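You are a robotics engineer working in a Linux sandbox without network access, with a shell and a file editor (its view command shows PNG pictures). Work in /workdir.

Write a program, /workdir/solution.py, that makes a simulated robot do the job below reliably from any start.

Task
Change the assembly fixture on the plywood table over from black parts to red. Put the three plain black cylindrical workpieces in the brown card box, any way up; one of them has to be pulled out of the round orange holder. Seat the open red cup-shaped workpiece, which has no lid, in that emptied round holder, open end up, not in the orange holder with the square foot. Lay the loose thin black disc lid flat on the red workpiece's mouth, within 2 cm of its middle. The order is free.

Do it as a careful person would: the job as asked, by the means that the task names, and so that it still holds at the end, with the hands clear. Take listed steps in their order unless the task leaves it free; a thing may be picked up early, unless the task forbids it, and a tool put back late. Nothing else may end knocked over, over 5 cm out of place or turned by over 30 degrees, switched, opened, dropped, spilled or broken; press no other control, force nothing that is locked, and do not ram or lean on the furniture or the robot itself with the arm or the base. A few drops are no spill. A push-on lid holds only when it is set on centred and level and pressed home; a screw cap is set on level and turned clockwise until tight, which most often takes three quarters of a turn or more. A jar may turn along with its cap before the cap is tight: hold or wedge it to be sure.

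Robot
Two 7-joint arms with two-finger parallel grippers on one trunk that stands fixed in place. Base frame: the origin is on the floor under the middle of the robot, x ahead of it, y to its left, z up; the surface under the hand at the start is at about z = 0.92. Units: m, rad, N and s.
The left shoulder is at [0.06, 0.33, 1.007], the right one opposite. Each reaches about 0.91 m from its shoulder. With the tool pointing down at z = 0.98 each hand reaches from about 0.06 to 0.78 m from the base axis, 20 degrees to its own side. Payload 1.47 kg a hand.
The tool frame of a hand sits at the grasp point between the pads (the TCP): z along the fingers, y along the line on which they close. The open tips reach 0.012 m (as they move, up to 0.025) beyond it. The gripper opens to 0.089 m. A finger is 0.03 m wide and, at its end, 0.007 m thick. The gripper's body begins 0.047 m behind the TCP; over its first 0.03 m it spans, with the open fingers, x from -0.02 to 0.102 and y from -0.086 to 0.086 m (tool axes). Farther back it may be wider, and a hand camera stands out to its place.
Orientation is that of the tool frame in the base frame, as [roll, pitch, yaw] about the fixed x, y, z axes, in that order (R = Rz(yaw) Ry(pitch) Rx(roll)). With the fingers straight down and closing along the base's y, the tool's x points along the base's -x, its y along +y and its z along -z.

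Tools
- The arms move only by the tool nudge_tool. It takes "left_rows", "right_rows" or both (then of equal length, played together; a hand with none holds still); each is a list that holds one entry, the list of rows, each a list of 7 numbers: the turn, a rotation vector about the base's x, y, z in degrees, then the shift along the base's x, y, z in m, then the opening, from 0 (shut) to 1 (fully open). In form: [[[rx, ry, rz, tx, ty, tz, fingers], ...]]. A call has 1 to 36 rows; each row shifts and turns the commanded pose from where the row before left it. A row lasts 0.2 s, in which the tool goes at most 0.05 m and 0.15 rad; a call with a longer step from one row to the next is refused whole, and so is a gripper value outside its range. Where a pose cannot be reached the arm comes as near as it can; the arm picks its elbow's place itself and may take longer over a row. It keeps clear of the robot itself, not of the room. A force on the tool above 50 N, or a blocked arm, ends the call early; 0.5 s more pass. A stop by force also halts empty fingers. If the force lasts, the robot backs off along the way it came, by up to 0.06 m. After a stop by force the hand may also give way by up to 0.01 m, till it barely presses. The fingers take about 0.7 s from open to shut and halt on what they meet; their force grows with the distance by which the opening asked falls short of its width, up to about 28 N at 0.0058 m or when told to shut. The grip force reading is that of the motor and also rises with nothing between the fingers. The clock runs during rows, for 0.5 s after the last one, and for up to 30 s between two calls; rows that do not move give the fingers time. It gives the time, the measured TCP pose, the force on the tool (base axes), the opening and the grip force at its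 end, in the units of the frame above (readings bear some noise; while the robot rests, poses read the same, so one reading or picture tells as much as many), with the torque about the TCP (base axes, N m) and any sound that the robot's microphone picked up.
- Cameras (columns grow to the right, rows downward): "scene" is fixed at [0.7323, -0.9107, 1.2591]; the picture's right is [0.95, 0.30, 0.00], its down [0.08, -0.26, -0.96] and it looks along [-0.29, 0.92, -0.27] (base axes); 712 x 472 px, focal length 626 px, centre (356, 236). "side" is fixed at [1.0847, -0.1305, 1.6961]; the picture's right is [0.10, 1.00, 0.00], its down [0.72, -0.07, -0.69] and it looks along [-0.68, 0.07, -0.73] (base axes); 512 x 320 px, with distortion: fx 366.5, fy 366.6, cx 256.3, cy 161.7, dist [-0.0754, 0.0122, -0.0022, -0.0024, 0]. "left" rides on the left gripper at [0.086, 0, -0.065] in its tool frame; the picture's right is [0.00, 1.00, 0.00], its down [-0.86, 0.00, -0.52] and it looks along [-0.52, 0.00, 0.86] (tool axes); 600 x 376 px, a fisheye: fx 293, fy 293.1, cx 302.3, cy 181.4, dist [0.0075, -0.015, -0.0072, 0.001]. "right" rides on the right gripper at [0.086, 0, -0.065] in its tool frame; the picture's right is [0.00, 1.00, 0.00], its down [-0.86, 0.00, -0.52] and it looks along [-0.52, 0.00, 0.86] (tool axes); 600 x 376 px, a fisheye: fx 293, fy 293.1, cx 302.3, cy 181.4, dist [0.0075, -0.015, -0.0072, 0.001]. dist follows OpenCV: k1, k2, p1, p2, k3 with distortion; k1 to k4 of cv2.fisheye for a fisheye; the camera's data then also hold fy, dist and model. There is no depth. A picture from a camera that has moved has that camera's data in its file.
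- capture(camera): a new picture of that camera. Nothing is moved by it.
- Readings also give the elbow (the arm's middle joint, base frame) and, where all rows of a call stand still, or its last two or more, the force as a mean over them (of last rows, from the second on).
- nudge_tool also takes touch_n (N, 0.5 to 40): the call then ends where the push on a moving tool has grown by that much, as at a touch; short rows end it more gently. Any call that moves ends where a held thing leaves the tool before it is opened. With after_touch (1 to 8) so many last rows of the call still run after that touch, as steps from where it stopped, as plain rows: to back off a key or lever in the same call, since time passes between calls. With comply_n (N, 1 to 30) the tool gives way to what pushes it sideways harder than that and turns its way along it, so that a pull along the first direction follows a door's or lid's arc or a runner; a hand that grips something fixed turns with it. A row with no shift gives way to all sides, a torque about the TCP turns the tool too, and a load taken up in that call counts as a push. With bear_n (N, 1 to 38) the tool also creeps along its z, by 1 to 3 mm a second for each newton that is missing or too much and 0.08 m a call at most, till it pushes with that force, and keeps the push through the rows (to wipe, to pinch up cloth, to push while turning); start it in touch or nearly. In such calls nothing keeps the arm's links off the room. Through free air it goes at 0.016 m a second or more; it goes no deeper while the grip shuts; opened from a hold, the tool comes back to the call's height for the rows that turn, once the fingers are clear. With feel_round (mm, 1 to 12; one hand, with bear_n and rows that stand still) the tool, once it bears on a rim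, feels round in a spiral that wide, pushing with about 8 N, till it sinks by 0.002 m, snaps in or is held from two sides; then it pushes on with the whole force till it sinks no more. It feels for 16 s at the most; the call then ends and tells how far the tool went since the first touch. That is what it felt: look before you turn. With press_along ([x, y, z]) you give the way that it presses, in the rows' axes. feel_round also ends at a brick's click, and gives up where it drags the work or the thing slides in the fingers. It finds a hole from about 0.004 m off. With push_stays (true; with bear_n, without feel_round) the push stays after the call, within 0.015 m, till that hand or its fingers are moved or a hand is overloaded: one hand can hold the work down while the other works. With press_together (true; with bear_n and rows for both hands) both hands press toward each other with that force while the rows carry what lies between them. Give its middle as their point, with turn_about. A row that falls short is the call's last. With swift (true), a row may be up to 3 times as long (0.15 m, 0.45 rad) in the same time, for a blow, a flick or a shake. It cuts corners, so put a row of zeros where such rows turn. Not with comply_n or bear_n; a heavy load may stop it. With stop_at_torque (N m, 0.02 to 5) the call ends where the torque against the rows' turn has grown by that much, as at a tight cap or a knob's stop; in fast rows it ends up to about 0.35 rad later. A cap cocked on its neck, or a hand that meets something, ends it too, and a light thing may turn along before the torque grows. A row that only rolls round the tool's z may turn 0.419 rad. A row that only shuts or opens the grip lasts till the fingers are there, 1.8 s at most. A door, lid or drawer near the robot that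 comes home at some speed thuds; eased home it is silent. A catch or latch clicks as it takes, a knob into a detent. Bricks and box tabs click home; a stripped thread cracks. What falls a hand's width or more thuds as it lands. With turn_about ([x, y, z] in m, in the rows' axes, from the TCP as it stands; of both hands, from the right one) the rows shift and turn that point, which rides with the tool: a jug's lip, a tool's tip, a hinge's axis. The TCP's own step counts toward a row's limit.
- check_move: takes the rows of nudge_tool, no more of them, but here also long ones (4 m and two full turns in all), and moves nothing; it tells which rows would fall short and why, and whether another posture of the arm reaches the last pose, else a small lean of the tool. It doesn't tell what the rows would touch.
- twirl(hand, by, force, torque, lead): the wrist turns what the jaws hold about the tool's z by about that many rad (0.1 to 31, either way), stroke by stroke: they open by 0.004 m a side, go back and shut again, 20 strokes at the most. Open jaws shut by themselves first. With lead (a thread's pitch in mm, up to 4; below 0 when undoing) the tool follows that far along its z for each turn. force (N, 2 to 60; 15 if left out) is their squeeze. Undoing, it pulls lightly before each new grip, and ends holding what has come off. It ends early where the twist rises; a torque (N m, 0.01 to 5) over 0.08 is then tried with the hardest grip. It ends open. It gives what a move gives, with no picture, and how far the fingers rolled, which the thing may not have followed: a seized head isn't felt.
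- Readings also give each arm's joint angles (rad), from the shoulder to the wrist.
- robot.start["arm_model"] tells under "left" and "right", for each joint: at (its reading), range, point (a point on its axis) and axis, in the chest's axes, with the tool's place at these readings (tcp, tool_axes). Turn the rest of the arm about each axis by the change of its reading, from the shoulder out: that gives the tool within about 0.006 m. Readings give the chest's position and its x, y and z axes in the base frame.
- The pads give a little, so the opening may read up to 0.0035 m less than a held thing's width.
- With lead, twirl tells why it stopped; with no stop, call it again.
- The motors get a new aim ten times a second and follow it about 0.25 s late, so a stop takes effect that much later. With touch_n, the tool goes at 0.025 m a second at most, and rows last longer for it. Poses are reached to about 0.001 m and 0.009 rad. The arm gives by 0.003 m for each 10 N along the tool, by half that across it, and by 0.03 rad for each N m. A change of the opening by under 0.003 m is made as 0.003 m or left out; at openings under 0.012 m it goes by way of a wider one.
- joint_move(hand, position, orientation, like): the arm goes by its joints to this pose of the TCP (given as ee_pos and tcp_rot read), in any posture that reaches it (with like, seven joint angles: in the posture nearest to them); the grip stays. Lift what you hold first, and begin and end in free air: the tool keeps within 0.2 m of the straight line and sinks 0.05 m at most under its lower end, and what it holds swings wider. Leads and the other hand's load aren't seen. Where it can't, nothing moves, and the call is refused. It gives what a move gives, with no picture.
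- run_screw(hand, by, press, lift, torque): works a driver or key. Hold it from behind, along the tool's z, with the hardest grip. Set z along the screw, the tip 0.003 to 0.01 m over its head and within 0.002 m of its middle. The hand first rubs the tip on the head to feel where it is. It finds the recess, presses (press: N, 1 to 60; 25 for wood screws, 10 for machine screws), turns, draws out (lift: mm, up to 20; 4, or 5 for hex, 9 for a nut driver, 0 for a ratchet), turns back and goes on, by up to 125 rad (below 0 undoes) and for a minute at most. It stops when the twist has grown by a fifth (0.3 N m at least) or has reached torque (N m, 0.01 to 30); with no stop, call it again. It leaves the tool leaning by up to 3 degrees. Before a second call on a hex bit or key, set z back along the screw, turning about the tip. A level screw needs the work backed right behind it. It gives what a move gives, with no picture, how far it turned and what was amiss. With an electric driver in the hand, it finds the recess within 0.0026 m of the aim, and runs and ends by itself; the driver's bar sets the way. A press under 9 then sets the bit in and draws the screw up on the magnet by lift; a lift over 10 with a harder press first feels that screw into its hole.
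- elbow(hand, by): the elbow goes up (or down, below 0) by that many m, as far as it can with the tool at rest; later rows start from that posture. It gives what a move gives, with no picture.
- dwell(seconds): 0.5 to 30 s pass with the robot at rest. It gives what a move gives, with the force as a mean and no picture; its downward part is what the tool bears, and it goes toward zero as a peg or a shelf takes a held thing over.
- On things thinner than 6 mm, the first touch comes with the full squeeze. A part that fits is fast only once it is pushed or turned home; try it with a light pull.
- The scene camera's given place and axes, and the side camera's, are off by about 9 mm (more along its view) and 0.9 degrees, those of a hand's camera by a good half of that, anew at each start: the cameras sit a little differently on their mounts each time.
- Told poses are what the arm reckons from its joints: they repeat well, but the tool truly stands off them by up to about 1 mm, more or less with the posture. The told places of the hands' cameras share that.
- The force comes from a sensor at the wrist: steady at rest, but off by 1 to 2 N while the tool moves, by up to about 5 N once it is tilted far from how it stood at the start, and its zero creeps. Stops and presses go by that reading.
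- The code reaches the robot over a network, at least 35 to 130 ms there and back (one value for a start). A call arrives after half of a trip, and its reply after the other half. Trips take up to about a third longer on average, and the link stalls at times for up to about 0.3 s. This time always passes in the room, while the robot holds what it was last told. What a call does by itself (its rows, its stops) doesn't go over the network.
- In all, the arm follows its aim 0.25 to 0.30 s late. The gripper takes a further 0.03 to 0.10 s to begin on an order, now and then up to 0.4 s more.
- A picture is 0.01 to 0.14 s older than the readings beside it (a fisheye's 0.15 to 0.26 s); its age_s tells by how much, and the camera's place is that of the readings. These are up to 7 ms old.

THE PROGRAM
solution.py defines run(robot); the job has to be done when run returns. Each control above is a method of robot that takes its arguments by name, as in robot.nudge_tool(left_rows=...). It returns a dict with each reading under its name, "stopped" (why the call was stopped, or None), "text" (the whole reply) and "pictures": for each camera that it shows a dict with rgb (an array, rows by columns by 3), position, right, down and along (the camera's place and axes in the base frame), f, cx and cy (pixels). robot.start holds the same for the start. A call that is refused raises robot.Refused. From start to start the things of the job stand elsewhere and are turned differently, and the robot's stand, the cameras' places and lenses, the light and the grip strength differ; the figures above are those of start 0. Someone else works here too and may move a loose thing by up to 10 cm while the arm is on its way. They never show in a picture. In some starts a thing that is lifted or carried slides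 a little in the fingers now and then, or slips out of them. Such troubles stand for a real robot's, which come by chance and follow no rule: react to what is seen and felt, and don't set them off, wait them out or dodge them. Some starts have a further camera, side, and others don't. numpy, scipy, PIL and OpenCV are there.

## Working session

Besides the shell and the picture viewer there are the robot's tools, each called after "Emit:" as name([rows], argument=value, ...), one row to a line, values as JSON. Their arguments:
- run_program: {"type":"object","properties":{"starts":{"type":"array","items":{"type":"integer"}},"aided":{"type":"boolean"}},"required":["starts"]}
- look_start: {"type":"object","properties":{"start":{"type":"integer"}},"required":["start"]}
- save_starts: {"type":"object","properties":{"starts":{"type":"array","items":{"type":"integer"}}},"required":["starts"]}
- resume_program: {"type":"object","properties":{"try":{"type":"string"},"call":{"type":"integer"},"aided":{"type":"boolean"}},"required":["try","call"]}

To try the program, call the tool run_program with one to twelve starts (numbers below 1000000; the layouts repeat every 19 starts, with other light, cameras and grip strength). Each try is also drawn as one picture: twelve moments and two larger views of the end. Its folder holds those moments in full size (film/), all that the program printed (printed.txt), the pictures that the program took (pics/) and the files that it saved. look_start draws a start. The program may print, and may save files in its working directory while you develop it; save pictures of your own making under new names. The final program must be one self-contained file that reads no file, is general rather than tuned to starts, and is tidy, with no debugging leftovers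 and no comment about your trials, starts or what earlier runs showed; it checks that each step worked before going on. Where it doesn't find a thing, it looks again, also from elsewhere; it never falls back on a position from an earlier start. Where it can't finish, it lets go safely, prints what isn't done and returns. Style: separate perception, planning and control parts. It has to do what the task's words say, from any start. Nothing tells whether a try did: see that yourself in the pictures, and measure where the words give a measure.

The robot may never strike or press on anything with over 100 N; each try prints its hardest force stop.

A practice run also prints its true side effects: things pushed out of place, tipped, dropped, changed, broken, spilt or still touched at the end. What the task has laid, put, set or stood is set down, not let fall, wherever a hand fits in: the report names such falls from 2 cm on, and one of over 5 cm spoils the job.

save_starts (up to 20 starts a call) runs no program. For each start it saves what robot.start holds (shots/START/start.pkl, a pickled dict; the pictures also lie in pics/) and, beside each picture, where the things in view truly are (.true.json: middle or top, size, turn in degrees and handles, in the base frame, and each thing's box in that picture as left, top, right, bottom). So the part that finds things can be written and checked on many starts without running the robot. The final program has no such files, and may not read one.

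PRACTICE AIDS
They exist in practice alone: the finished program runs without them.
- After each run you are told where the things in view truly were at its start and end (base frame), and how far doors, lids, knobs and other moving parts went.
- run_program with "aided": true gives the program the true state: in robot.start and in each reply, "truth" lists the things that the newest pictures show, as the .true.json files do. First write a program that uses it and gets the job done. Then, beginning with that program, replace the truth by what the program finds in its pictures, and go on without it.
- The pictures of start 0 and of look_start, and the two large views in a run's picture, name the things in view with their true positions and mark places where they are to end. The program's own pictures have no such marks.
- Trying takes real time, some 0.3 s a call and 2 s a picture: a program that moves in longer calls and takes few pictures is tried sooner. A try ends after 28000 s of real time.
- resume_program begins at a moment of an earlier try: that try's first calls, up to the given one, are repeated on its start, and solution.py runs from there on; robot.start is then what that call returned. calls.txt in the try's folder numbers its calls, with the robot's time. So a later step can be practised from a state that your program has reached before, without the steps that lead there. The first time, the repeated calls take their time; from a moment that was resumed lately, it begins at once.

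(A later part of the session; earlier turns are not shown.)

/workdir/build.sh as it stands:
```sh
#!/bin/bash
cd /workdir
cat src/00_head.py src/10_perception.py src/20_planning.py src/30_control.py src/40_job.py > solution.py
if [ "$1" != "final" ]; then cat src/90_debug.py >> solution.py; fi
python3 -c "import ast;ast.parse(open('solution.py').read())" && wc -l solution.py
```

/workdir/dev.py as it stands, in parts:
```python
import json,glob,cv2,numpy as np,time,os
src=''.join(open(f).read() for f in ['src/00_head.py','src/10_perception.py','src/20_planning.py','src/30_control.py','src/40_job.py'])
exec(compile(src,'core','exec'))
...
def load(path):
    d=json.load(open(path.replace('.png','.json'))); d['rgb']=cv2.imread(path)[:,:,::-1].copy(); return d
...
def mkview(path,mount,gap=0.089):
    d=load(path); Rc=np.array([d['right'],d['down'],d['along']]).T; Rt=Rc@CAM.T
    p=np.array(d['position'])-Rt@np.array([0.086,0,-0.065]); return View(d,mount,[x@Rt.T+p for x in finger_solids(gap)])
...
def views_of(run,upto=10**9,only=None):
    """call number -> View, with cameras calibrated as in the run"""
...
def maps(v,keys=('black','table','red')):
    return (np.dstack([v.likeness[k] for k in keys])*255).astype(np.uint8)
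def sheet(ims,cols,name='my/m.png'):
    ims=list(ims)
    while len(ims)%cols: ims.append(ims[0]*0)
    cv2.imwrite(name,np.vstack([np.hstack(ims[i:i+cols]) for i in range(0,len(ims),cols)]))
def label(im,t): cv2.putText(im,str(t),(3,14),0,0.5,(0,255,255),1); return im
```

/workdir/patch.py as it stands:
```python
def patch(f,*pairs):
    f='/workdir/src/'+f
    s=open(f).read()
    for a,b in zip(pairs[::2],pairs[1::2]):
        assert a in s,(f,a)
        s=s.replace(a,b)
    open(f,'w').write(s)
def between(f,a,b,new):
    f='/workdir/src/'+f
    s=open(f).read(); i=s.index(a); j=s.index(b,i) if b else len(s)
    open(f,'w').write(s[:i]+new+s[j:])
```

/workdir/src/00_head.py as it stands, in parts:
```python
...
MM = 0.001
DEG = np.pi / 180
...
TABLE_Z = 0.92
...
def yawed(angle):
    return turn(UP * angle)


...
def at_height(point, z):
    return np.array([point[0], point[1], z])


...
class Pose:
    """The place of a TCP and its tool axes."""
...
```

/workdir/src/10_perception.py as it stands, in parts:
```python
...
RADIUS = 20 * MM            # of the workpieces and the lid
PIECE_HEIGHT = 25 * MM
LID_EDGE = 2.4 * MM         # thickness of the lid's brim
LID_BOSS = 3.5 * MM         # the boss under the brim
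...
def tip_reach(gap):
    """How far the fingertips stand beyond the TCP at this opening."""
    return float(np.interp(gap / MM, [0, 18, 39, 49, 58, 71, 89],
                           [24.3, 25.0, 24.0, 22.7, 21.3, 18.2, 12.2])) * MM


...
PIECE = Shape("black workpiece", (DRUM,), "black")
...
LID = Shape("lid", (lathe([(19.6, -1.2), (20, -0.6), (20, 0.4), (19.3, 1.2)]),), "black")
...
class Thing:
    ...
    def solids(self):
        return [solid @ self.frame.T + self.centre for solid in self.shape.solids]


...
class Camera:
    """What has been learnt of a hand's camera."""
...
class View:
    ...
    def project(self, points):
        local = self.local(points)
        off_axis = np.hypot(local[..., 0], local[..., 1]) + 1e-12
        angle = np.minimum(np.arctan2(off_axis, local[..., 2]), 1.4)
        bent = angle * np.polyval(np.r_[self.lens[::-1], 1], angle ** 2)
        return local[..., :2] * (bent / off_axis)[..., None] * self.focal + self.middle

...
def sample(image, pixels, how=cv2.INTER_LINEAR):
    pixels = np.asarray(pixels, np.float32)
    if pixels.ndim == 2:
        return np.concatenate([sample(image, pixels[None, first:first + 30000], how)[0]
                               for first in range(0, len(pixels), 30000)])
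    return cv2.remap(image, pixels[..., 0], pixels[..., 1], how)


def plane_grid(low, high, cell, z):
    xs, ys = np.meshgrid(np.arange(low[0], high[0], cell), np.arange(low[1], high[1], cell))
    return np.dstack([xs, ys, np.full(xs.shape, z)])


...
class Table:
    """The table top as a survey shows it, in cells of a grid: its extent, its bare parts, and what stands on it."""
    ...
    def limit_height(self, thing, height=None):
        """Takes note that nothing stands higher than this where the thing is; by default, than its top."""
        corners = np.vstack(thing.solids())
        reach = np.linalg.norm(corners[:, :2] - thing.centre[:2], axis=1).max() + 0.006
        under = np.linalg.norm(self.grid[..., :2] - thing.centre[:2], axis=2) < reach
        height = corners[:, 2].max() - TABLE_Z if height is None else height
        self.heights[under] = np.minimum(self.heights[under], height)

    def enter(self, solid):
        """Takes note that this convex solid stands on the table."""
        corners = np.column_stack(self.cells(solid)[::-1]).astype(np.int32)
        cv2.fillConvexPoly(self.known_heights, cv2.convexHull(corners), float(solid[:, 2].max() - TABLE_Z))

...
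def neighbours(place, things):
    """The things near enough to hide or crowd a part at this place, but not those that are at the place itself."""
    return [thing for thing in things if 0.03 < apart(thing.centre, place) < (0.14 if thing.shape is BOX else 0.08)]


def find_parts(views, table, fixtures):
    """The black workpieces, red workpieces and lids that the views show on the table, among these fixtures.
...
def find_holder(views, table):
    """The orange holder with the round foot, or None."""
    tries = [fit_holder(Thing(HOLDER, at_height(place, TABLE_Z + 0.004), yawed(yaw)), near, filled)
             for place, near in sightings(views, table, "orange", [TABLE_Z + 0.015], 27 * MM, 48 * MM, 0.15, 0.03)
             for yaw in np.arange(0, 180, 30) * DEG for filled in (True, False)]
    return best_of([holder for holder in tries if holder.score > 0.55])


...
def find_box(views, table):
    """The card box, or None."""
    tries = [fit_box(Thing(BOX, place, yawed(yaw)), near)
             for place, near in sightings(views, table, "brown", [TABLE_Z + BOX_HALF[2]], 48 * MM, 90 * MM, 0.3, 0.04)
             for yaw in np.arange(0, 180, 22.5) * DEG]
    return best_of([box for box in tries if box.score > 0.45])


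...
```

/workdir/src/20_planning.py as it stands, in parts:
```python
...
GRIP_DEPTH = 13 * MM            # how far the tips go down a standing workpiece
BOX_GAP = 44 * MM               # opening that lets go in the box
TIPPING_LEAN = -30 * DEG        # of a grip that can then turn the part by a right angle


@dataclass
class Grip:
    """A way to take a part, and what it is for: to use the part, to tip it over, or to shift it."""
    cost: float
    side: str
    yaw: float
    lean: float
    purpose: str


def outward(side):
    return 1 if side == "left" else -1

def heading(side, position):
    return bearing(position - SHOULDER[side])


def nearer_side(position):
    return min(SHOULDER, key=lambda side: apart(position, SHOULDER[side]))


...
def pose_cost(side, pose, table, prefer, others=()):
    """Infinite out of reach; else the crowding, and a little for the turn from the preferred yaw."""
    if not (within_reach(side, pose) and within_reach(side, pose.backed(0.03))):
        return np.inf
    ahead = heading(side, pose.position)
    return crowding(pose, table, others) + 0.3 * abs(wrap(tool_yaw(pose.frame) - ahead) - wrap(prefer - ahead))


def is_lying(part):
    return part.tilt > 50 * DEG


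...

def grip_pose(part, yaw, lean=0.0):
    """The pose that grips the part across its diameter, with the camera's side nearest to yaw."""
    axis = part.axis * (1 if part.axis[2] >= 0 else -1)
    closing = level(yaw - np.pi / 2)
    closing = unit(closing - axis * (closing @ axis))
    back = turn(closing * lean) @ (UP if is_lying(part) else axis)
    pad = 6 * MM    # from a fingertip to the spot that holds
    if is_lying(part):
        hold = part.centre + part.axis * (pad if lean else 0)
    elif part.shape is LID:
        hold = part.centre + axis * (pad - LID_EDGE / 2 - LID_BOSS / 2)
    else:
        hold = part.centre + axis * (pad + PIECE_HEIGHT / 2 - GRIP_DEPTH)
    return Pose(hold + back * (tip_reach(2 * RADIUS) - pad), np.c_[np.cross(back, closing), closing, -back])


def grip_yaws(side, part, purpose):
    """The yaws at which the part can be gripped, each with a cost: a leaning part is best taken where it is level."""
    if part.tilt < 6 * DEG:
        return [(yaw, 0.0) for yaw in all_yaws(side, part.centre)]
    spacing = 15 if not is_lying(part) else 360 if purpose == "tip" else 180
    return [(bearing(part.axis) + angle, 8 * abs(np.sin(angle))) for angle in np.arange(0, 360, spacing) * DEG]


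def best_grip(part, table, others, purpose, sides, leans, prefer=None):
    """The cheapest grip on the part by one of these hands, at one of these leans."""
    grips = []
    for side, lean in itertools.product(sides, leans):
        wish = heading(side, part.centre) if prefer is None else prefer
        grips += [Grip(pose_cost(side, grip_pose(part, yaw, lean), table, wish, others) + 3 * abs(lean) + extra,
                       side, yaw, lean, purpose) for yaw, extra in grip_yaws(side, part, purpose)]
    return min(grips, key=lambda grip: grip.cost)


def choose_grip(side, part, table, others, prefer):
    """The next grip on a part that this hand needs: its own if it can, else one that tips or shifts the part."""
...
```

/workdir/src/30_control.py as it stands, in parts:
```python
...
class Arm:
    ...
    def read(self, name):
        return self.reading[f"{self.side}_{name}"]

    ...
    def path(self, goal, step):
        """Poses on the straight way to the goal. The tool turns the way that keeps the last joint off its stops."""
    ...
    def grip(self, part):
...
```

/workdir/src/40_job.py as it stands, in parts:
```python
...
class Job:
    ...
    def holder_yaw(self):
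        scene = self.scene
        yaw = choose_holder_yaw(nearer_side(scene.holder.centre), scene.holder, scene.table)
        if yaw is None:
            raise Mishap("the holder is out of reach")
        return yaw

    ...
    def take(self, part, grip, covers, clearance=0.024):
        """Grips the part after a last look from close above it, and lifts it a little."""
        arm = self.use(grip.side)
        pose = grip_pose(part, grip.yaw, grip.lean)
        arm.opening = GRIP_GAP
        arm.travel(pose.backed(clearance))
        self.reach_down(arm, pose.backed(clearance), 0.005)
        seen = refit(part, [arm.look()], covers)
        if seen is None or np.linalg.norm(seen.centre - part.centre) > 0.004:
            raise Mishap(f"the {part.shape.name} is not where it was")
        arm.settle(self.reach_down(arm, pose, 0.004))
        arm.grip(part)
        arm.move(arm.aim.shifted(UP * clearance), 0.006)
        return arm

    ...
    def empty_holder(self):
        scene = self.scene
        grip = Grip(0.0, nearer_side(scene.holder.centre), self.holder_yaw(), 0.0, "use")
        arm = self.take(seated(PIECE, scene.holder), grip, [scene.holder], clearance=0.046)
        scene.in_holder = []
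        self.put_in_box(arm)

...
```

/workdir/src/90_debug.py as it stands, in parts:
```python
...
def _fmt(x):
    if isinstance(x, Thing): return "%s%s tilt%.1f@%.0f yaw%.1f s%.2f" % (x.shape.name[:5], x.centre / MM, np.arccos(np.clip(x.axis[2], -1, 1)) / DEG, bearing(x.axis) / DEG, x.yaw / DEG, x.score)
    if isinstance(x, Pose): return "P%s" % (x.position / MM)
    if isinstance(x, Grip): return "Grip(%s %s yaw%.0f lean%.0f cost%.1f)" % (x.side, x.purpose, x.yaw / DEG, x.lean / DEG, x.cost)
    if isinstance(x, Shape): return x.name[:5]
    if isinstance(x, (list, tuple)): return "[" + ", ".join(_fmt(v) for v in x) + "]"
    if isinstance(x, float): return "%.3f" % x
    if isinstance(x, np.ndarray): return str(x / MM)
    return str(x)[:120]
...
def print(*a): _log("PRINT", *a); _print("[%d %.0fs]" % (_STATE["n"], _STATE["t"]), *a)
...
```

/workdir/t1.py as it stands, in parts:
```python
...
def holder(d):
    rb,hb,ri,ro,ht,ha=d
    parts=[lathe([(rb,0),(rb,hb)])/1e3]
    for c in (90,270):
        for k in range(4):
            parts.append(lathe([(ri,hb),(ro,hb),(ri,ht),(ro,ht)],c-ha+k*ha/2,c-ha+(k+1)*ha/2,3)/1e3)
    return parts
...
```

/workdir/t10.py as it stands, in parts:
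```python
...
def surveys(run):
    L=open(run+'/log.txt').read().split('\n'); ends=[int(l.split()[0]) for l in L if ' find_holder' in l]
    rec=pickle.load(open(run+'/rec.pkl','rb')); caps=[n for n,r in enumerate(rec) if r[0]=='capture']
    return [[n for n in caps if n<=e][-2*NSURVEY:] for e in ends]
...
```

```bash
cd /workdir && for s in 6 7 8; do grep -h "find_parts\|PRINT\|box_content" runs/018_start$s/log.txt | sed 's/tilt0.0@0 yaw0.0//g' | cut -c1-260 | head -22; echo; done; cat t26.py
```

```text
 31  46.8 find_parts [lid[ 582.6 -145.1  955.1] tilt18.6@140 yaw1.2 s0.97, red w[542.6 201.8 932.3]  s0.97, black[423.8 197.1 931.9]  s0.97, black[449.6 161.4 932.1]  s0.95]
 33  59.9 box_content []
 49  86.2 PRINT Setback: dropped black workpiece at [ 627.2 -295.3].
 81 129.5 find_parts [black[ 664.1 -262.2  931.5]  s1.00, lid[ 582.8 -144.7  954.5] tilt18.1@141 yaw1.1 s0.95, red w[542.6 201.9 932.7]  s0.95, black[424.  197.3 932.1]  s0.96, black[449.8 161.6 932.3]  s0.96]
 83 141.2 box_content []
112 184.8 box_content [black[ 610.6 -326.8  935.5]  s0.00]
135 221.7 box_content [black[ 592.  -288.1  935.5]  s0.00, black[ 610.  -329.3  935.5]  s0.00]
158 258.2 box_content [black[ 594.6 -285.5  935.5]  s0.00, black[ 612.6 -329.2  935.5]  s0.00, black[ 563.8 -324.   935.5]  s0.00]
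195 317.5 PRINT Setback: dropped red workpiece at [ 658.3 -146.7].
227 361.0 find_parts [lid[ 582.6 -145.   955. ] tilt18.7@140 yaw1.4 s0.94, red w[612.6 -58.1 938.4]  s0.77]
229 371.3 box_content [black[ 594.5 -285.4  935.5]  s0.00, black[ 612.5 -329.1  935.5]  s0.00, black[ 563.7 -324.   935.5]  s0.00]
282 443.3 PRINT Setback: dropped lid at [ 652.7 -187.3].
314 486.6 find_parts [lid[ 638.1 -178.   931.8] tilt1.9@-128 yaw-0.1 s0.93]
316 496.6 box_content [black[ 594.9 -285.7  935.5]  s0.00, black[ 612.9 -329.4  935.5]  s0.00, black[ 564.  -324.2  935.5]  s0.00]
326 515.0 PRINT Setback: the fingers met something on their way down.
359 559.7 find_parts [lid[ 637.7 -178.2  931.5] tilt2.2@-96 yaw-0.2 s0.86]
361 570.5 box_content [black[ 594.8 -285.8  935.5]  s0.00, black[ 612.8 -329.5  935.5]  s0.00, black[ 563.9 -324.4  935.5]  s0.00]
400 627.5 box_content [black[ 594.9 -288.   935.5]  s0.00, black[ 612.9 -329.1  935.5]  s0.00, black[ 564.  -324.   935.5]  s0.00]
402 632.5 PRINT Done.

 31  45.6 find_parts [red w[726.8 223.7 932.4]  s0.99, lid[ 582.8 -147.2  955. ] tilt19.1@139 yaw1.2 s0.94, black[424.  195.  932.5]  s0.95, black[449.7 159.4 932.5]  s0.95, black[ 699.1 -170.2  941. ]  s0.58]
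 33  58.7 box_content []
 57  97.9 box_content [black[ 609.4 -331.8  935.5]  s0.00]
 72 120.2 PRINT Setback: dropped black workpiece at [ 591.6 -292.8].
104 164.7 find_parts [red w[727.  224.  931.9]  s0.98, black[424.1 195.2 932.1]  s0.97, lid[ 582.9 -147.   954.3] tilt19.7@140 yaw1.4 s0.93, black[ 546.4 -262.9  938.9] tilt90.0@111 yaw21.2 s0.57]
106 176.3 box_content [black[ 609.8 -329.4  935.5]  s0.00]
117 194.8 PRINT Setback: the black workpiece is not where it was.
149 242.1 find_parts [black[471.8 243.6 932.3]  s0.98, red w[726.8 223.7 932.3]  s0.97, lid[ 582.5 -147.   954.8] tilt19.3@140 yaw1.6 s0.93]
151 252.7 box_content [black[ 610.2 -330.1  935.5]  s0.00]
201 331.9 box_content [black[ 610.4 -333.7  935.5]  s0.00, black[ 592.4 -290.   935.5]  s0.00]
242 395.9 PRINT Setback: dropped red workpiece at [ 693.9 -214. ].
273 437.9 find_parts [lid[ 582.8 -147.3  954.8] tilt19.3@139 yaw1.3 s0.94, red w[ 650.  -132.1  938.7]  s0.87]
275 448.7 box_content [black[ 610.2 -332.9  935.5]  s0.00, black[ 592.2 -289.2  935.5]  s0.00]
327 521.3 PRINT Setback: dropped lid at [ 673.2 -202.1].
359 563.5 find_parts [lid[ 672.3 -206.6  925.5] tilt3.6@-112 yaw-0.0 s0.87, black[ 546.1 -262.9  938.7] tilt90.0@112 yaw22.1 s0.61]
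361 575.1 box_content [black[ 610.2 -333.2  935.5]  s0.00, black[ 592.2 -289.5  935.5]  s0.00]
371 591.4 PRINT Setback: the fingers met something on their way down.
403 637.7 find_parts [lid[ 671.3 -206.6  926.1] tilt3.8@-95 yaw-0.0 s0.90]
405 648.5 box_content [black[ 610.2 -332.9  935.5]  s0.00, black[ 592.2 -289.2  935.5]  s0.00]
443 699.8 box_content [black[ 610.3 -332.6  935.5]  s0.00, black[ 592.3 -288.9  935.5]  s0.00]
475 744.4 find_parts [lid[ 698.5 -168.7  959.2] tilt1.5@-140 yaw0.0 s0.68]
477 757.8 box_content [black[ 610.4 -333.   935.5]  s0.00, black[ 592.4 -289.2  935.5]  s0.00]

 31  44.7 find_parts [lid[ 581.4 -145.4  953.9] tilt18.9@140 yaw1.3 s0.95, red w[525.9 331.6 932.5]  s0.95, black[425.  195.9 932.4]  s0.95, black[450.7 160.2 932.5]  s0.93, black[ 696.9 -167.2  941. ]  s0.60]
 33  57.4 box_content []
 47  80.7 PRINT Setback: dropped black workpiece at [ 608.5 -328.9].
 79 121.1 find_parts [black[ 700.3 -241.2  930.5]  s1.00, red w[525.7 331.5 931.6]  s0.99, lid[ 581.3 -145.3  953.7] tilt19.0@141 yaw1.3 s0.92, black[450.5 160.2 932.3]  s0.95, black[424.9 195.9 932.1]  s0.95]
 81 132.9 box_content []
108 171.8 box_content [black[ 608.7 -327.4  935.5]  s0.00]
132 207.8 box_content [black[ 591.4 -289.2  935.5]  s0.00, black[ 609.4 -330.3  935.5]  s0.00]
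155 242.6 box_content [black[ 593.3 -288.6  935.5]  s0.00, black[ 611.3 -329.7  935.5]  s0.00, black[ 562.4 -324.6  935.5]  s0.00]
185 292.1 PRINT Setback: the red workpiece is not where it was.
217 335.7 find_parts [lid[ 581.1 -145.2  953.3] tilt18.5@139 yaw1.5 s0.94, red w[597.5  97.2 932.7]  s0.77]
219 345.0 box_content [black[ 593.3 -288.7  935.5]  s0.00, black[ 611.3 -329.9  935.5]  s0.00, black[ 562.4 -324.7  935.5]  s0.00]
262 409.1 PRINT Setback: dropped red workpiece at [ 693.9 -212.6].
294 451.1 find_parts [lid[ 581.5 -145.5  954.3] tilt18.7@139 yaw1.3 s0.95, red w[ 647.4 -127.7  938. ]  s0.91]
296 461.3 box_content [black[ 593.3 -288.9  935.5]  s0.00, black[ 611.3 -330.   935.5]  s0.00, black[ 562.5 -324.9  935.5]  s0.00]
349 532.4 PRINT Setback: dropped lid at [ 659.  -192.2].
380 572.0 find_parts [lid[ 644.7 -182.2  930.1] tilt3.6@-156 yaw-0.0 s0.89]
382 581.9 box_content [black[ 593.3 -288.9  935.5]  s0.00, black[ 611.3 -330.   935.5]  s0.00, black[ 562.4 -324.9  935.5]  s0.00]
394 601.0 PRINT Setback: the fingers met something on their way down.
426 643.7 find_parts [lid[ 644.3 -182.4  931.3] tilt0.2@109 yaw0.0 s0.94]
428 657.8 box_content [black[ 593.4 -288.9  935.5]  s0.00, black[ 611.4 -330.   935.5]  s0.00, black[ 562.5 -324.9  935.5]  s0.00]
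466 712.1 box_content [black[ 593.4 -289.3  935.5]  s0.00, black[ 611.4 -330.4  935.5]  s0.00, black[ 562.6 -325.3  935.5]  s0.00]
468 717.5 PRINT Done.

from t10 import *
run,k=sys.argv[1].split(':'); run='runs/'+run; ns=surveys(run)[int(k)]
c=np.array(list(map(float,sys.argv[2].split(','))))/1000; colour=sys.argv[3] if len(sys.argv)>3 else 'black'
V=views_of(run,only=set(ns)); vs=[V[n] for n in ns]; T=Table(vs); b=find_box(vs,T); h=find_holder(vs,T)
heights = TABLE_Z + np.array([4, 13, 24, 35, 46, 58]) * MM
for least in (0.4,0.3,0.2):
    print(least,[(p*1000).round() for p in blobs(vs,colour,c-0.06,c+0.06,heights,16*MM,28*MM,least)])
near=nearest_views(vs,c)
for cov in ((),[b,h]):
    g=fit_part(colour,c,near,cov); print(g.shape.name,g.centre*1000,g.tilt/DEG,g.score,stands_out(g,near,cov),T.bare_share(g.centre))
ims=[]
for v in vs:
    if sees(v,c):
        x,y=v.project(c).astype(int); pad=lambda im:cv2.copyMakeBorder(im,60,60,60,60,0)[y:y+120,x:x+120]
        ims.append(label(cv2.resize(pad(draw(v,[g])),None,fx=2,fy=2),'%s %s'%(v.side,v in near)))
        ims.append(cv2.resize(pad(maps(v)),None,fx=2,fy=2))
sheet(ims,4)
```

View /workdir/runs/018_start7/film.png

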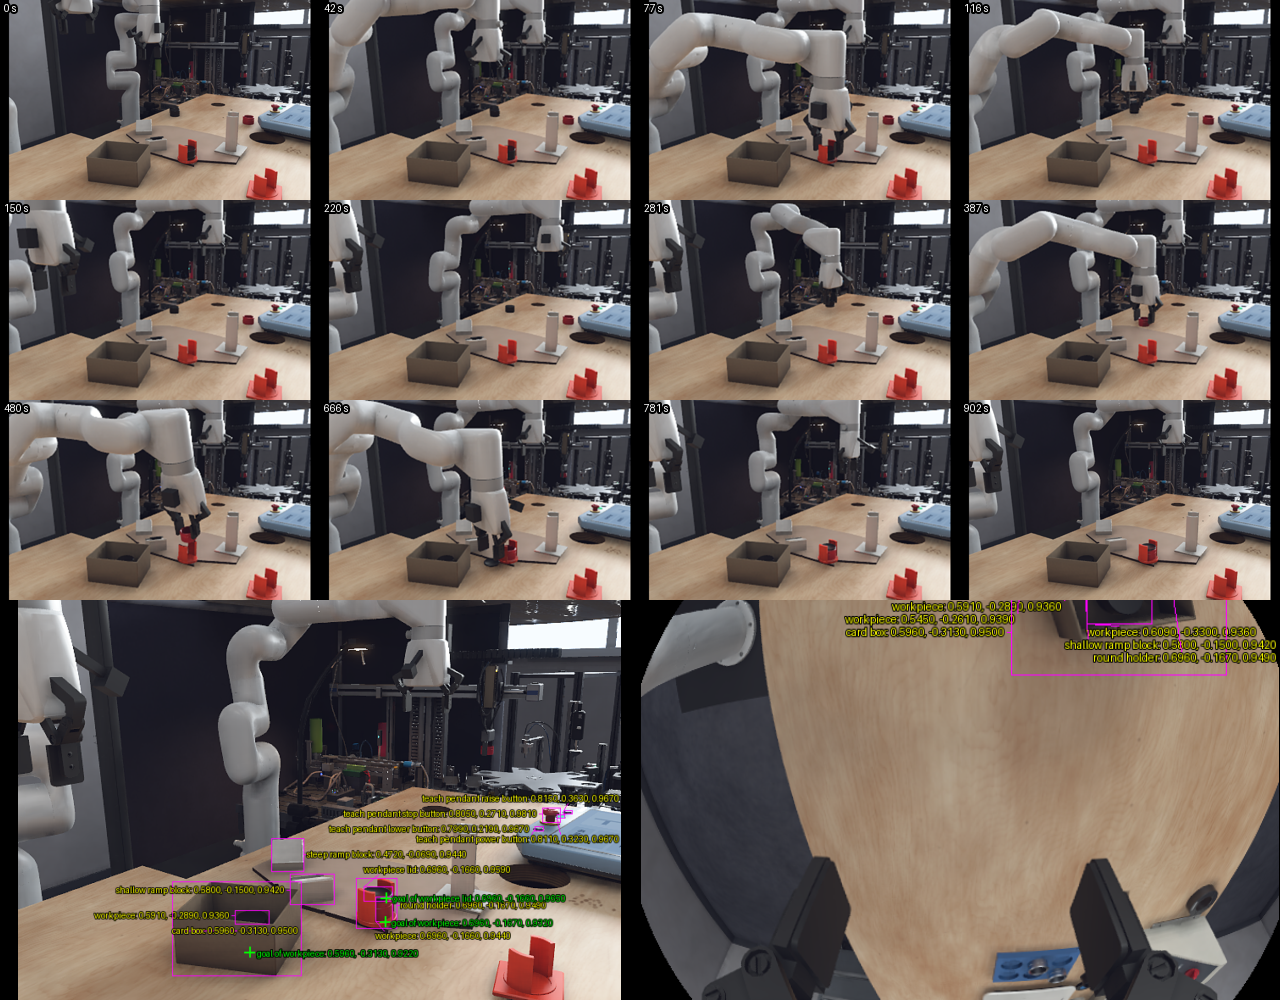

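```bash
cd /workdir && awk '$1>=359 && $1<=372' runs/018_start7/log.txt | cut -c1-240; awk '$1>=314 && $1<=326' runs/018_start6/log.txt | cut -c1-240;  awk '$1>=359 && $1<=372' runs/018_start6/log.txt | cut -c1-240; python3 t26.py 018_start7:2 545,-261,939
```

```text
359 563.5 find_holder round[ 697.9 -167.9  926.2] tilt0.0@0 yaw-7.0 s0.92
359 563.5 find_box box[ 596.8 -315.6  950. ] tilt0.0@0 yaw21.3 s0.84
359 563.5 find_parts [lid[ 672.3 -206.6  925.5] tilt3.6@-112 yaw-0.0 s0.87, black[ 546.1 -262.9  938.7] tilt90.0@112 yaw22.1 s0.61]
361 575.1 fit_box box[ 596.8 -315.8  950. ] tilt0.0@0 yaw21.5 s0.97
361 575.1 box_content [black[ 610.2 -333.2  935.5] tilt0.0@0 yaw0.0 s0.00, black[ 592.2 -289.5  935.5] tilt0.0@0 yaw0.0 s0.00]
365 581.5 holder_content [red w]
365 581.5 fit_holder round[ 697.4 -168.2  925.5] tilt0.0@0 yaw-5.2 s0.89
365 581.5 choose_box_slot [[-34.  -0. -27.], 1.571]
365 581.5 choose_grip Grip(right use yaw292 lean0 cost4.7)
369 586.9 refit black[ 546.1 -263.2  939.6] tilt95.3@114 yaw29.0 s0.66
369 586.9 with_mouth black[ 546.1 -263.2  939.6] tilt95.3@114 yaw29.0 s0.66
369 586.9 choose_grip Grip(right use yaw294 lean0 cost4.7)
371 591.4 STOP stopped in row 14 (right hand): the force on the tool changed by as much as was asked; the commanded pose now lies on the row's line, as far along as 
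371 591.4 r feel [ 0.4  0.3 20.8] -> True F [ 0.5 -0.9  1. ] T [ 50. 110.   0.] gap 53.6 P[ 546.5 -262.9 1002.2] 
371 591.4 PRINT Setback: the fingers met something on their way down.
314 486.6 find_holder round[ 696.6 -166.5  927. ] tilt0.0@0 yaw-2.9 s0.94
314 486.6 find_box box[ 596.6 -311.9  950. ] tilt0.0@0 yaw21.1 s0.86
314 486.6 find_parts [lid[ 638.1 -178.   931.8] tilt1.9@-128 yaw-0.1 s0.93]
316 496.6 fit_box box[ 596.9 -312.   950. ] tilt0.0@0 yaw21.1 s1.00
316 496.6 box_content [black[ 594.9 -285.7  935.5] tilt0.0@0 yaw0.0 s0.00, black[ 612.9 -329.4  935.5] tilt0.0@0 yaw0.0 s0.00, black[ 564.  -324.2  935.5] tilt0.0@0 yaw0.0 s0.00]
320 503.4 holder_content [red w]
320 503.4 fit_holder round[ 696.3 -167.   926.9] tilt0.0@0 yaw-2.4 s0.94
320 503.4 choose_grip Grip(right use yaw15 lean0 cost0.4)
324 509.7 refit lid[ 637.8 -178.2  932.1] tilt0.3@28 yaw0.1 s0.95
324 509.7 with_mouth lid[ 637.8 -178.2  932.1] tilt0.3@28 yaw0.1 s0.95
324 509.7 choose_grip Grip(right use yaw15 lean0 cost0.4)
326 515.0 STOP stopped in row 17 (right hand): the force on the tool changed by as much as was asked; the commanded pose now lies on the row's line, as far along as 
326 515.0 r feel [-0.7  0.3  5.1] -> True F [ 0.3 -0.6  1. ] T [ 50. 110.  10.] gap 53.5 P[ 637.3 -177.8  982.1] 
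326 515.0 PRINT Setback: the fingers met something on their way down.
359 559.7 find_holder round[ 696.6 -166.9  926.2] tilt0.0@0 yaw-4.3 s0.91
359 559.7 find_box box[ 596.3 -311.7  950. ] tilt0.0@0 yaw21.2 s0.88
359 559.7 find_parts [lid[ 637.7 -178.2  931.5] tilt2.2@-96 yaw-0.2 s0.86]
361 570.5 fit_box box[ 596.8 -312.1  950. ] tilt0.0@0 yaw21.1 s0.97
361 570.5 box_content [black[ 594.8 -285.8  935.5] tilt0.0@0 yaw0.0 s0.00, black[ 612.8 -329.5  935.5] tilt0.0@0 yaw0.0 s0.00, black[ 563.9 -324.4  935.5] tilt0.0@0 yaw0.0 s0.00]
365 577.2 holder_content [red w]
365 577.2 fit_holder round[ 696.1 -167.1  926.3] tilt0.0@0 yaw-2.4 s0.94
365 577.2 choose_grip Grip(right use yaw150 lean0 cost15.2)
369 583.3 refit lid[ 638.  -178.   930.5] tilt2.7@128 yaw-0.6 s0.94
369 583.3 with_mouth lid[ 638.  -178.   930.5] tilt2.7@128 yaw-0.6 s0.94
369 583.3 choose_grip Grip(right use yaw150 lean0 cost15.6)
371 588.5 r feel [ 0.1 -0.7 -0.5] -> False F [ 0.5 -0.4  0.3] T [ 60. 100.   0.] gap 53.5 P[ 636.8 -177.1  974.8] 
372 588.5 refit lid[ 638.2 -178.2  930.8] tilt2.7@128 yaw-0.6 s0.59
0.4 [array([ 547., -259.,  944.]), array([ 604., -321.,  933.])]
0.3 [array([ 547., -259.,  944.]), array([ 604., -321.,  933.]), array([ 535., -303.,  924.])]
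0.2 [array([ 547., -259.,  944.]), array([ 604., -321.,  933.]), array([ 535., -303.,  924.])]
black workpiece [ 545.84 -262.88  939.29] 90.0 0.4592833876221498 0.739413680781759 0.5853658536585366
black workpiece [ 545.84 -263.    939.41] 89.99999999999999 0.5882352941176471 0.9754901960784313 0.5772357723577236
```

View /workdir/my/m.png

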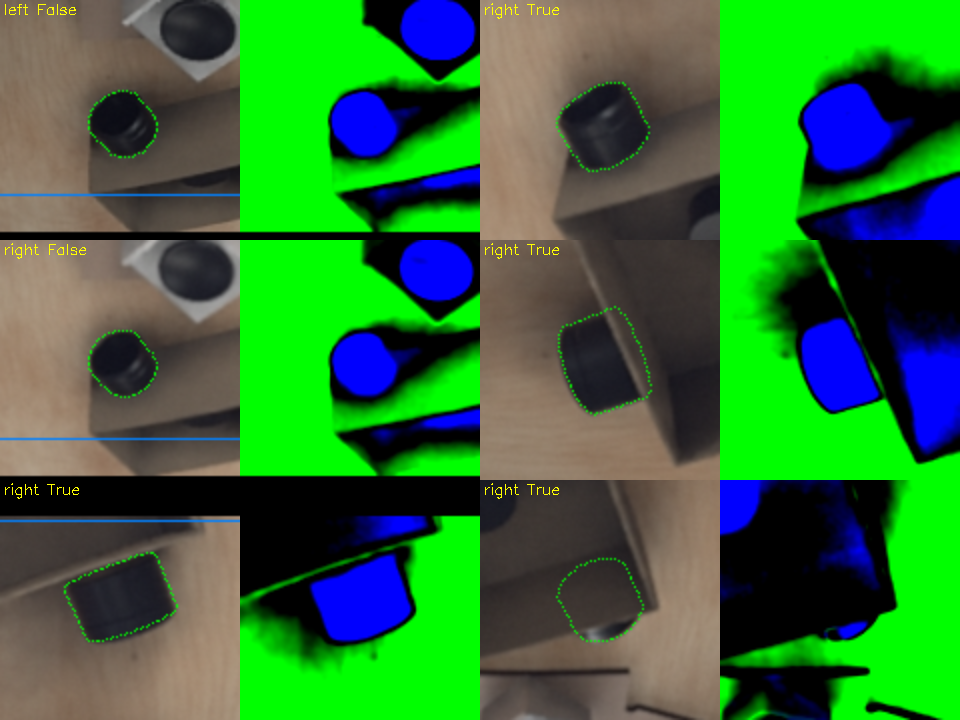

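```bash
cd /workdir && cat > p.py <<'EOF'
exec(open('patch.py').read())
f='20_planning.py'
patch(f,'''TIPPING_LEAN = -30 * DEG        # of a grip that can then turn the part by a right angle
''','''TIPPING_LEAN = -30 * DEG        # of a grip that can then turn the part by a right angle
PAD = 6 * MM                    # from a fingertip to the spot that holds
''')
patch(f,'''    yaw: float
    lean: float
    purpose: str
''','''    purpose: str
    yaw: float
    lean: float = 0.0
    offset: float = 0.0     # along a lying part's axis
''')
patch(f,'''def grip_pose(part, yaw, lean=0.0):''','''def grip_pose(part, yaw, lean=0.0, offset=0.0):''')
patch(f,'''    pad = 6 * MM    # from a fingertip to the spot that holds
    if is_lying(part):
        hold = part.centre + part.axis * (pad if lean else 0)
    elif part.shape is LID:
        hold = part.centre + axis * (pad - LID_EDGE / 2 - LID_BOSS / 2)
    else:
        hold = part.centre + axis * (pad + PIECE_HEIGHT / 2 - GRIP_DEPTH)
    return Pose(hold + back * (tip_reach(2 * RADIUS) - pad), np.c_[np.cross(back, closing), closing, -back])
''','''    if is_lying(part):
        hold = part.centre + part.axis * offset
    elif part.shape is LID:
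        hold = part.centre + axis * (PAD - LID_EDGE / 2 - LID_BOSS / 2)
    else:
        hold = part.centre + axis * (PAD + PIECE_HEIGHT / 2 - GRIP_DEPTH)
    return Pose(hold + back * (tip_reach(2 * RADIUS) - PAD), np.c_[np.cross(back, closing), closing, -back])
''')
patch(f,'''    grips = []
    for side, lean in itertools.product(sides, leans):
        wish = heading(side, part.centre) if prefer is None else prefer
        grips += [Grip(pose_cost(side, grip_pose(part, yaw, lean), table, wish, others) + 3 * abs(lean) + extra,
                       side, yaw, lean, purpose) for yaw, extra in grip_yaws(side, part, purpose)]
    return min(grips, key=lambda grip: grip.cost)
''','''    grips = []
    offsets = [0.0] if not is_lying(part) else [PAD] if purpose == "tip" else [0.0, -PAD, PAD]
    for side, lean, offset in itertools.product(sides, leans, offsets):
        wish = heading(side, part.centre) if prefer is None else prefer
        for yaw, extra in grip_yaws(side, part, purpose):
            cost = pose_cost(side, grip_pose(part, yaw, lean, offset), table, wish, others)
            grips.append(Grip(cost + extra + 3 * abs(lean) + 10 * abs(offset), side, purpose, yaw, lean, offset))
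    return min(grips, key=lambda grip: grip.cost)
''')
f='40_job.py'
patch(f,'grip_pose(part, grip.yaw, grip.lean)','grip_pose(part, grip.yaw, grip.lean, grip.offset)')
patch(f,'Grip(0.0, nearer_side(scene.holder.centre), self.holder_yaw(), 0.0, "use")','Grip(0.0, nearer_side(scene.holder.centre), "use", self.holder_yaw())')
f='90_debug.py'
patch(f,'lean%.0f cost%.1f)" % (x.side, x.purpose, x.yaw / DEG, x.lean / DEG, x.cost)','lean%.0f off%.0f cost%.1f)" % (x.side, x.purpose, x.yaw / DEG, x.lean / DEG, x.offset / MM, x.cost)')
EOF
python3 p.py; cat t10.py | head -20; cat > t41.py <<'EOF'
from t10 import *
run='runs/018_start7'; ns=surveys(run)[4]
V=views_of(run,only=set(ns)); vs=[V[n] for n in ns]; T=Table(vs); b=find_box(vs,T); h=find_holder(vs,T)
parts=find_parts(vs,T,[h,b])
for t in [h,b]+parts: T.limit_height(t)
for s in h.solids()+b.solids(): T.enter(s)
p=[q for q in parts if q.shape is PIECE][0]
T.limit_height(p,p.centre[2]-TABLE_Z-RADIUS)
print(p.centre*1000,p.axis, (p.centre-b.centre)@b.frame*1000)
oth=neighbours(p.centre,[h,b])
for off in (-9,-6,0,6):
  for lean in (0,-12,12):
    print(off,lean,[round(pose_cost('right',grip_pose(p,y,lean*DEG,off*MM),T,0,oth),1) for y,_ in grip_yaws('right',p,'use')])
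print(choose_grip('right',p,T,oth,0.))
EOF
python3 t41.py
```

```text
# survey evaluation over recorded runs:  t10.py run[:k] ...
from dev import *
import sys
def surveys(run):
    L=open(run+'/log.txt').read().split('\n'); ends=[int(l.split()[0]) for l in L if ' find_holder' in l]
    rec=pickle.load(open(run+'/rec.pkl','rb')); caps=[n for n,r in enumerate(rec) if r[0]=='capture']
    return [[n for n in caps if n<=e][-2*NSURVEY:] for e in ends]
if __name__=='__main__':
  tabs=[]
  for a in sys.argv[1:]:
    run,*k=a.split(':'); run=glob.glob('runs/'+run)[0]; S=surveys(run)
    for i,ns in enumerate(S):
        if k and str(i) not in k: continue
        V=views_of(run,only=set(ns)); vs=[V[n] for n in ns]; t0=time.time()
        T=Table(vs); h=find_holder(vs,T); t1=time.time()-t0; b=find_box(vs,T); t2=time.time()-t0; P=find_parts(vs,T)
        f=lambda t:'None' if t is None else '%s%s%s %.2f'%(t.shape.name[:3],(t.centre/MM).round().astype(int).tolist(),' t%d'%(t.tilt/DEG) if t.tilt>0.02 else '',t.score)
        print(run[5:],i,f(h),f(b),'|',' '.join(f(p) for p in P),'| %.0f %.0f %.0f s'%(t1,t2,time.time()-t0))
        tabs.append(np.dstack([T.extent*120,np.minimum(T.to_thing,0.08)*2500,np.minimum(T.to_mark,0.035)*7000]).astype(np.uint8).transpose(1,0,2)[::-1,::-1][::2,::2])
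  sheet(tabs,4)
[ 546.14 -262.92  938.67] [-0.38  0.93  0.  ] [-28.08  67.42 -11.33]
-9 0 [np.float64(8.7), np.float64(8.5)]
-9 -12 [np.float64(8.4), np.float64(16.8)]
-9 12 [np.float64(9.6), np.float64(8.2)]
-6 0 [np.float64(7.2), np.float64(7.0)]
-6 -12 [np.float64(6.6), np.float64(15.2)]
-6 12 [np.float64(7.5), np.float64(6.4)]
0 0 [np.float64(4.8), np.float64(4.6)]
0 -12 [np.float64(3.9), np.float64(13.7)]
0 12 [np.float64(5.1), np.float64(3.7)]
6 0 [np.float64(2.4), np.float64(2.2)]
6 -12 [np.float64(1.8), np.float64(12.2)]
6 12 [np.float64(2.7), np.float64(1.6)]
Grip(cost=np.float64(2.215413629499055), side='right', purpose='use', yaw=np.float64(5.098473208849406), lean=0.0, offset=0.006)
```

```bash
cd /workdir && ./build.sh && sed -n 325,330p runs/018_start7/calls.txt | cut -c1-150
```

```text
1576 solution.py
325 516.6 s capture
326 517.9 s nudge_tool
327 521.3 s nudge_tool
328 522.5 s nudge_tool
329 525.2 s nudge_tool
330 526.4 s nudge_tool
```

Emit:
resume_program(try="018_start7", call=328)

```text
start 7: the program ran to its end; ended at 921 s after 255 calls; force stops 0; side effects: none; picture: runs/019_start7/film.png
truly, at the start (base frame, m): workpiece middle [0.423, 0.196, 0.933], turned 0.0 degrees; card box top [0.595, -0.312, 0.922], turned 21.0 degrees; workpiece middle [0.449, 0.16, 0.933], turned 50.0 degrees; workpiece middle [0.695, -0.168, 0.944], turned 0.0 degrees; workpiece middle [0.726, 0.224, 0.932], turned 95.0 degrees; round holder top [0.695, -0.168, 0.932], turned 0.0 degrees; workpiece lid middle [0.582, -0.146, 0.953], turned 140.0 degrees; steep ramp block middle [0.472, -0.069, 0.944], turned -52.0 degrees; fixture board middle [0.619, -0.076, 0.923], turned 0.0 degrees; shallow ramp block middle [0.581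, -0.15, 0.942], turned 140.0 degrees; card box middle [0.595, -0.312, 0.95], turned 21.0 degrees
truly, at the end (base frame, m): workpiece middle [0.591, -0.289, 0.936], turned 8.0 degrees; card box top [0.596, -0.313, 0.922], turned 21.0 degrees; workpiece middle [0.562, -0.326, 0.943], turned 111.0 degrees; workpiece middle [0.609, -0.33, 0.936], turned 24.0 degrees; workpiece middle [0.696, -0.165, 0.944], turned 25.0 degrees; round holder top [0.696, -0.166, 0.932], turned -1.0 degrees; workpiece lid middle [0.696, -0.165, 0.959], turned -111.0 degrees; card box middle [0.596, -0.313, 0.95], turned 21.0 degrees; shallow ramp block middle [0.58, -0.15, 0.942], turned 140.0 degrees; teach pendant raise button middle [0.815, 0.363, 0.967], slid to -0.0 (shut 0.0, open 0.003); teach pendant power button middle [0.811, 0.323, 0.967], slid to -0.0 (shut 0.0, open 0.003); teach pendant stop button middle [0.805, 0.271, 0.981], slid to 0.0 (shut 0.0, open 0.008); round holder middle [0.696, -0.166, 0.949], turned 3.0 degrees; teach pendant lower button middle [0.799, 0.219, 0.967], slid to -0.0 (shut 0.0, open 0.003); steep ramp block middle [0.472, -0.069, 0.944], turned -52.0 degrees
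truly, parts that move: teach pendant raise button slides from 0 (shut) to 3 (open) mm: -0 at the start, -0 to -0 on the way, -0 at the end; teach pendant power button slides from 0 (shut) to 3 (open) mm: -0 at the start, -0 to -0 on the way, -0 at the end; teach pendant stop button slides from 0 (shut) to 8 (open) mm: 0 at the start, 0 to 0 on the way, 0 at the end; teach pendant lower button slides from 0 (shut) to 3 (open) mm: -0 at the start, -0 to -0 on the way, -0 at the end
[135 728s] Setback: the black workpiece does not show in the box.
[255 920s] Not done: the three black workpieces do not all show in the box.
```

```bash
cd /workdir && grep -n "box_content\|fit_box\|choose_grip\|choose_box" runs/019_start7/log.txt | sed 's/tilt0.0@0 yaw0.0//g' | cut -c1-200 | tail -22; ls runs/019_start7/pics | head -8;  ls runs/019_start7/pics | tail -8
```

```text
36: 71 631.7 box_content [black[ 610.4 -332.7  935.5]  s0.00, black[ 592.4 -289.   935.5]  s0.00]
40:105 685.1 fit_box box[ 596.7 -315.1  950. ] tilt0.0@0 yaw21.2 s0.98
41:105 685.1 box_content [black[ 610.1 -332.6  935.5]  s0.00, black[ 592.1 -288.8  935.5]  s0.00]
45:109 691.5 choose_box_slot [[-34.  -0. -27.], 1.571]
46:109 691.5 choose_grip Grip(right use yaw291 lean0 off6 cost2.9)
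49:113 696.9 choose_grip Grip(right use yaw294 lean0 off6 cost2.9)
57:125 711.7 choose_box_slot [[-34.  -0. -27.], 1.571]
59:128 716.4 fit_box box[ 596.9 -314.9  950. ] tilt0.0@0 yaw21.1 s1.00
64:135 727.5 fit_box box[ 597.  -315.1  950. ] tilt0.0@0 yaw21.3 s0.97
65:135 727.5 box_content [black[ 610.4 -332.5  935.5]  s0.00, black[ 592.4 -288.8  935.5]  s0.00]
70:168 780.9 fit_box box[ 597.  -314.9  950. ] tilt0.0@0 yaw21.3 s0.98
71:168 780.9 box_content [black[ 610.4 -332.3  935.5]  s0.00, black[ 592.4 -288.6  935.5]  s0.00]
75:174 790.0 fit_box box[ 596.6 -315.3  950. ] tilt0.0@0 yaw21.3 s0.96
76:174 790.0 box_content [black[ 610.  -332.7  935.5]  s0.00, black[ 592.  -289.   935.5]  s0.00]
80:208 846.3 fit_box box[ 596.7 -314.7  950. ] tilt0.0@0 yaw21.3 s0.98
81:208 846.3 box_content [black[ 610.1 -332.1  935.5]  s0.00, black[ 592.1 -288.4  935.5]  s0.00]
85:214 855.3 fit_box box[ 596.8 -315.7  950. ] tilt0.0@0 yaw21.2 s0.99
86:214 855.3 box_content [black[ 610.2 -333.1  935.5]  s0.00, black[ 592.2 -289.4  935.5]  s0.00]
90:247 906.8 fit_box box[ 596.9 -314.7  950. ] tilt0.0@0 yaw21.3 s0.97
91:247 906.8 box_content [black[ 610.3 -332.1  935.5]  s0.00, black[ 592.3 -288.4  935.5]  s0.00]
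95:253 915.6 fit_box box[ 597.  -314.7  950. ] tilt0.0@0 yaw21.3 s0.98
96:253 915.6 box_content [black[ 610.4 -332.1  935.5]  s0.00, black[ 592.4 -288.4  935.5]  s0.00]
374_left.json
374_left.png
376_left.json
376_left.png
378_left.json
378_left.png
381_left.json
381_left.png
627_right.json
627_right.png
629_right.json
629_right.png
631_right.json
631_right.png
634_right.json
634_right.png
```

```bash
cd /workdir && ls runs/019_start7/pics | head -3; ls runs/019_start7/pics/*.png | wc -l; cat > t42.py <<'EOF'
exec(open('dev.py').read())
import re
run='runs/019_start7'
rec=pickle.load(open(run+'/rec.pkl','rb'))
caps=[n for n,r in enumerate(rec) if r[0]=='capture']
files=sorted(glob.glob(run+'/pics/*.png'))
print(len(caps),len(files),files[:3],caps[:3])
k=caps.index(135); f=files[len(files)-len(caps)+k]; print(f)
im=cv2.imread(f); v=mkview(f,Camera())
c=v.project(np.array([0.597,-0.315,0.94])).astype(int)
crop=lambda im:cv2.resize(im[max(c[1]-110,0):c[1]+110,c[0]-130:c[0]+130],None,fx=2,fy=2,interpolation=cv2.INTER_CUBIC)
g=np.clip(im*2.0,0,255).astype(np.uint8)
sheet([crop(g),crop(maps(v,('black','slate','brown')))],2)
EOF
python3 t42.py
```

```text
374_left.json
374_left.png
376_left.json
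104
104 104 ['runs/019_start7/pics/374_left.png', 'runs/019_start7/pics/376_left.png', 'runs/019_start7/pics/378_left.png'] [4, 6, 8]
runs/019_start7/pics/511_right.png
```

View /workdir/my/m.png

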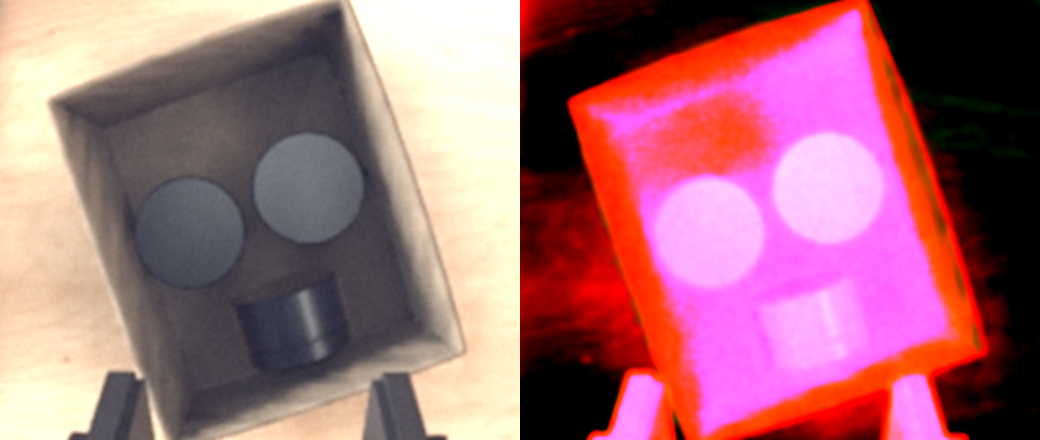

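```bash
cd /workdir && cat > t43.py <<'EOF'
exec(open('dev.py').read())
# collect box inspections (picture file, box pose, count seen) from recorded runs
import re
out=[]
for run in sorted(glob.glob('runs/0[01][0-9]_*')):
    if not os.path.exists(run+'/rec.pkl') or int(run[5:8])<8: continue
    L=open(run+'/log.txt').read().split('\n')
    rec=pickle.load(open(run+'/rec.pkl','rb'))
    caps=[n for n,r in enumerate(rec) if r[0]=='capture']
    files=sorted(glob.glob(run+'/pics/*.png')); files=files[len(files)-len(caps):]
    for a,l in zip(L,L[1:]):
        if ' box_content' in l and ' fit_box' in a:
            n=int(l.split()[0]); m=re.search(r'box\[(.*?)\].*yaw([-\d.]+)',a)
            c=np.array(m.group(1).split(),float)*MM
            out.append((run,files[caps.index(n)],c,float(m.group(2))*DEG,l.count('black[')))
pickle.dump(out,open('my/boxviews.pkl','wb')); print(len(out))
EOF
python3 t43.py; cat > t44.py <<'EOF'
exec(open('dev.py').read())
B=pickle.load(open('my/boxviews.pkl','rb'))
rng=np.random.default_rng(1)
pick=[b for b in B if b[0].endswith('019_start7')][-1:]+[B[i] for i in rng.choice(len(B),11,replace=False)]
ims=[]
for run,f,c,yaw,n in pick:
    v=mkview(f,Camera())
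    grid=plane_grid((-0.075,-0.065),(0.075,0.065),0.001,0)@yawed(yaw).T+at_height(c,0.948)
    px=v.project(grid)
    rel=cv2.GaussianBlur(v.rgb,(0,0),1.5)/v.wood+0.02
    hue=np.log(rel[...,2]/rel[...,0]).astype(np.float32)
    ims.append(label(np.clip(sample(v.rgb,px)[...,::-1]*2,0,255).astype(np.uint8),run[5:]))
    ims.append(cv2.applyColorMap(np.clip(sample(hue,px)*300,0,255).astype(np.uint8),cv2.COLORMAP_TURBO))
sheet(ims,8)
EOF
python3 t44.py
```

```text
394
```

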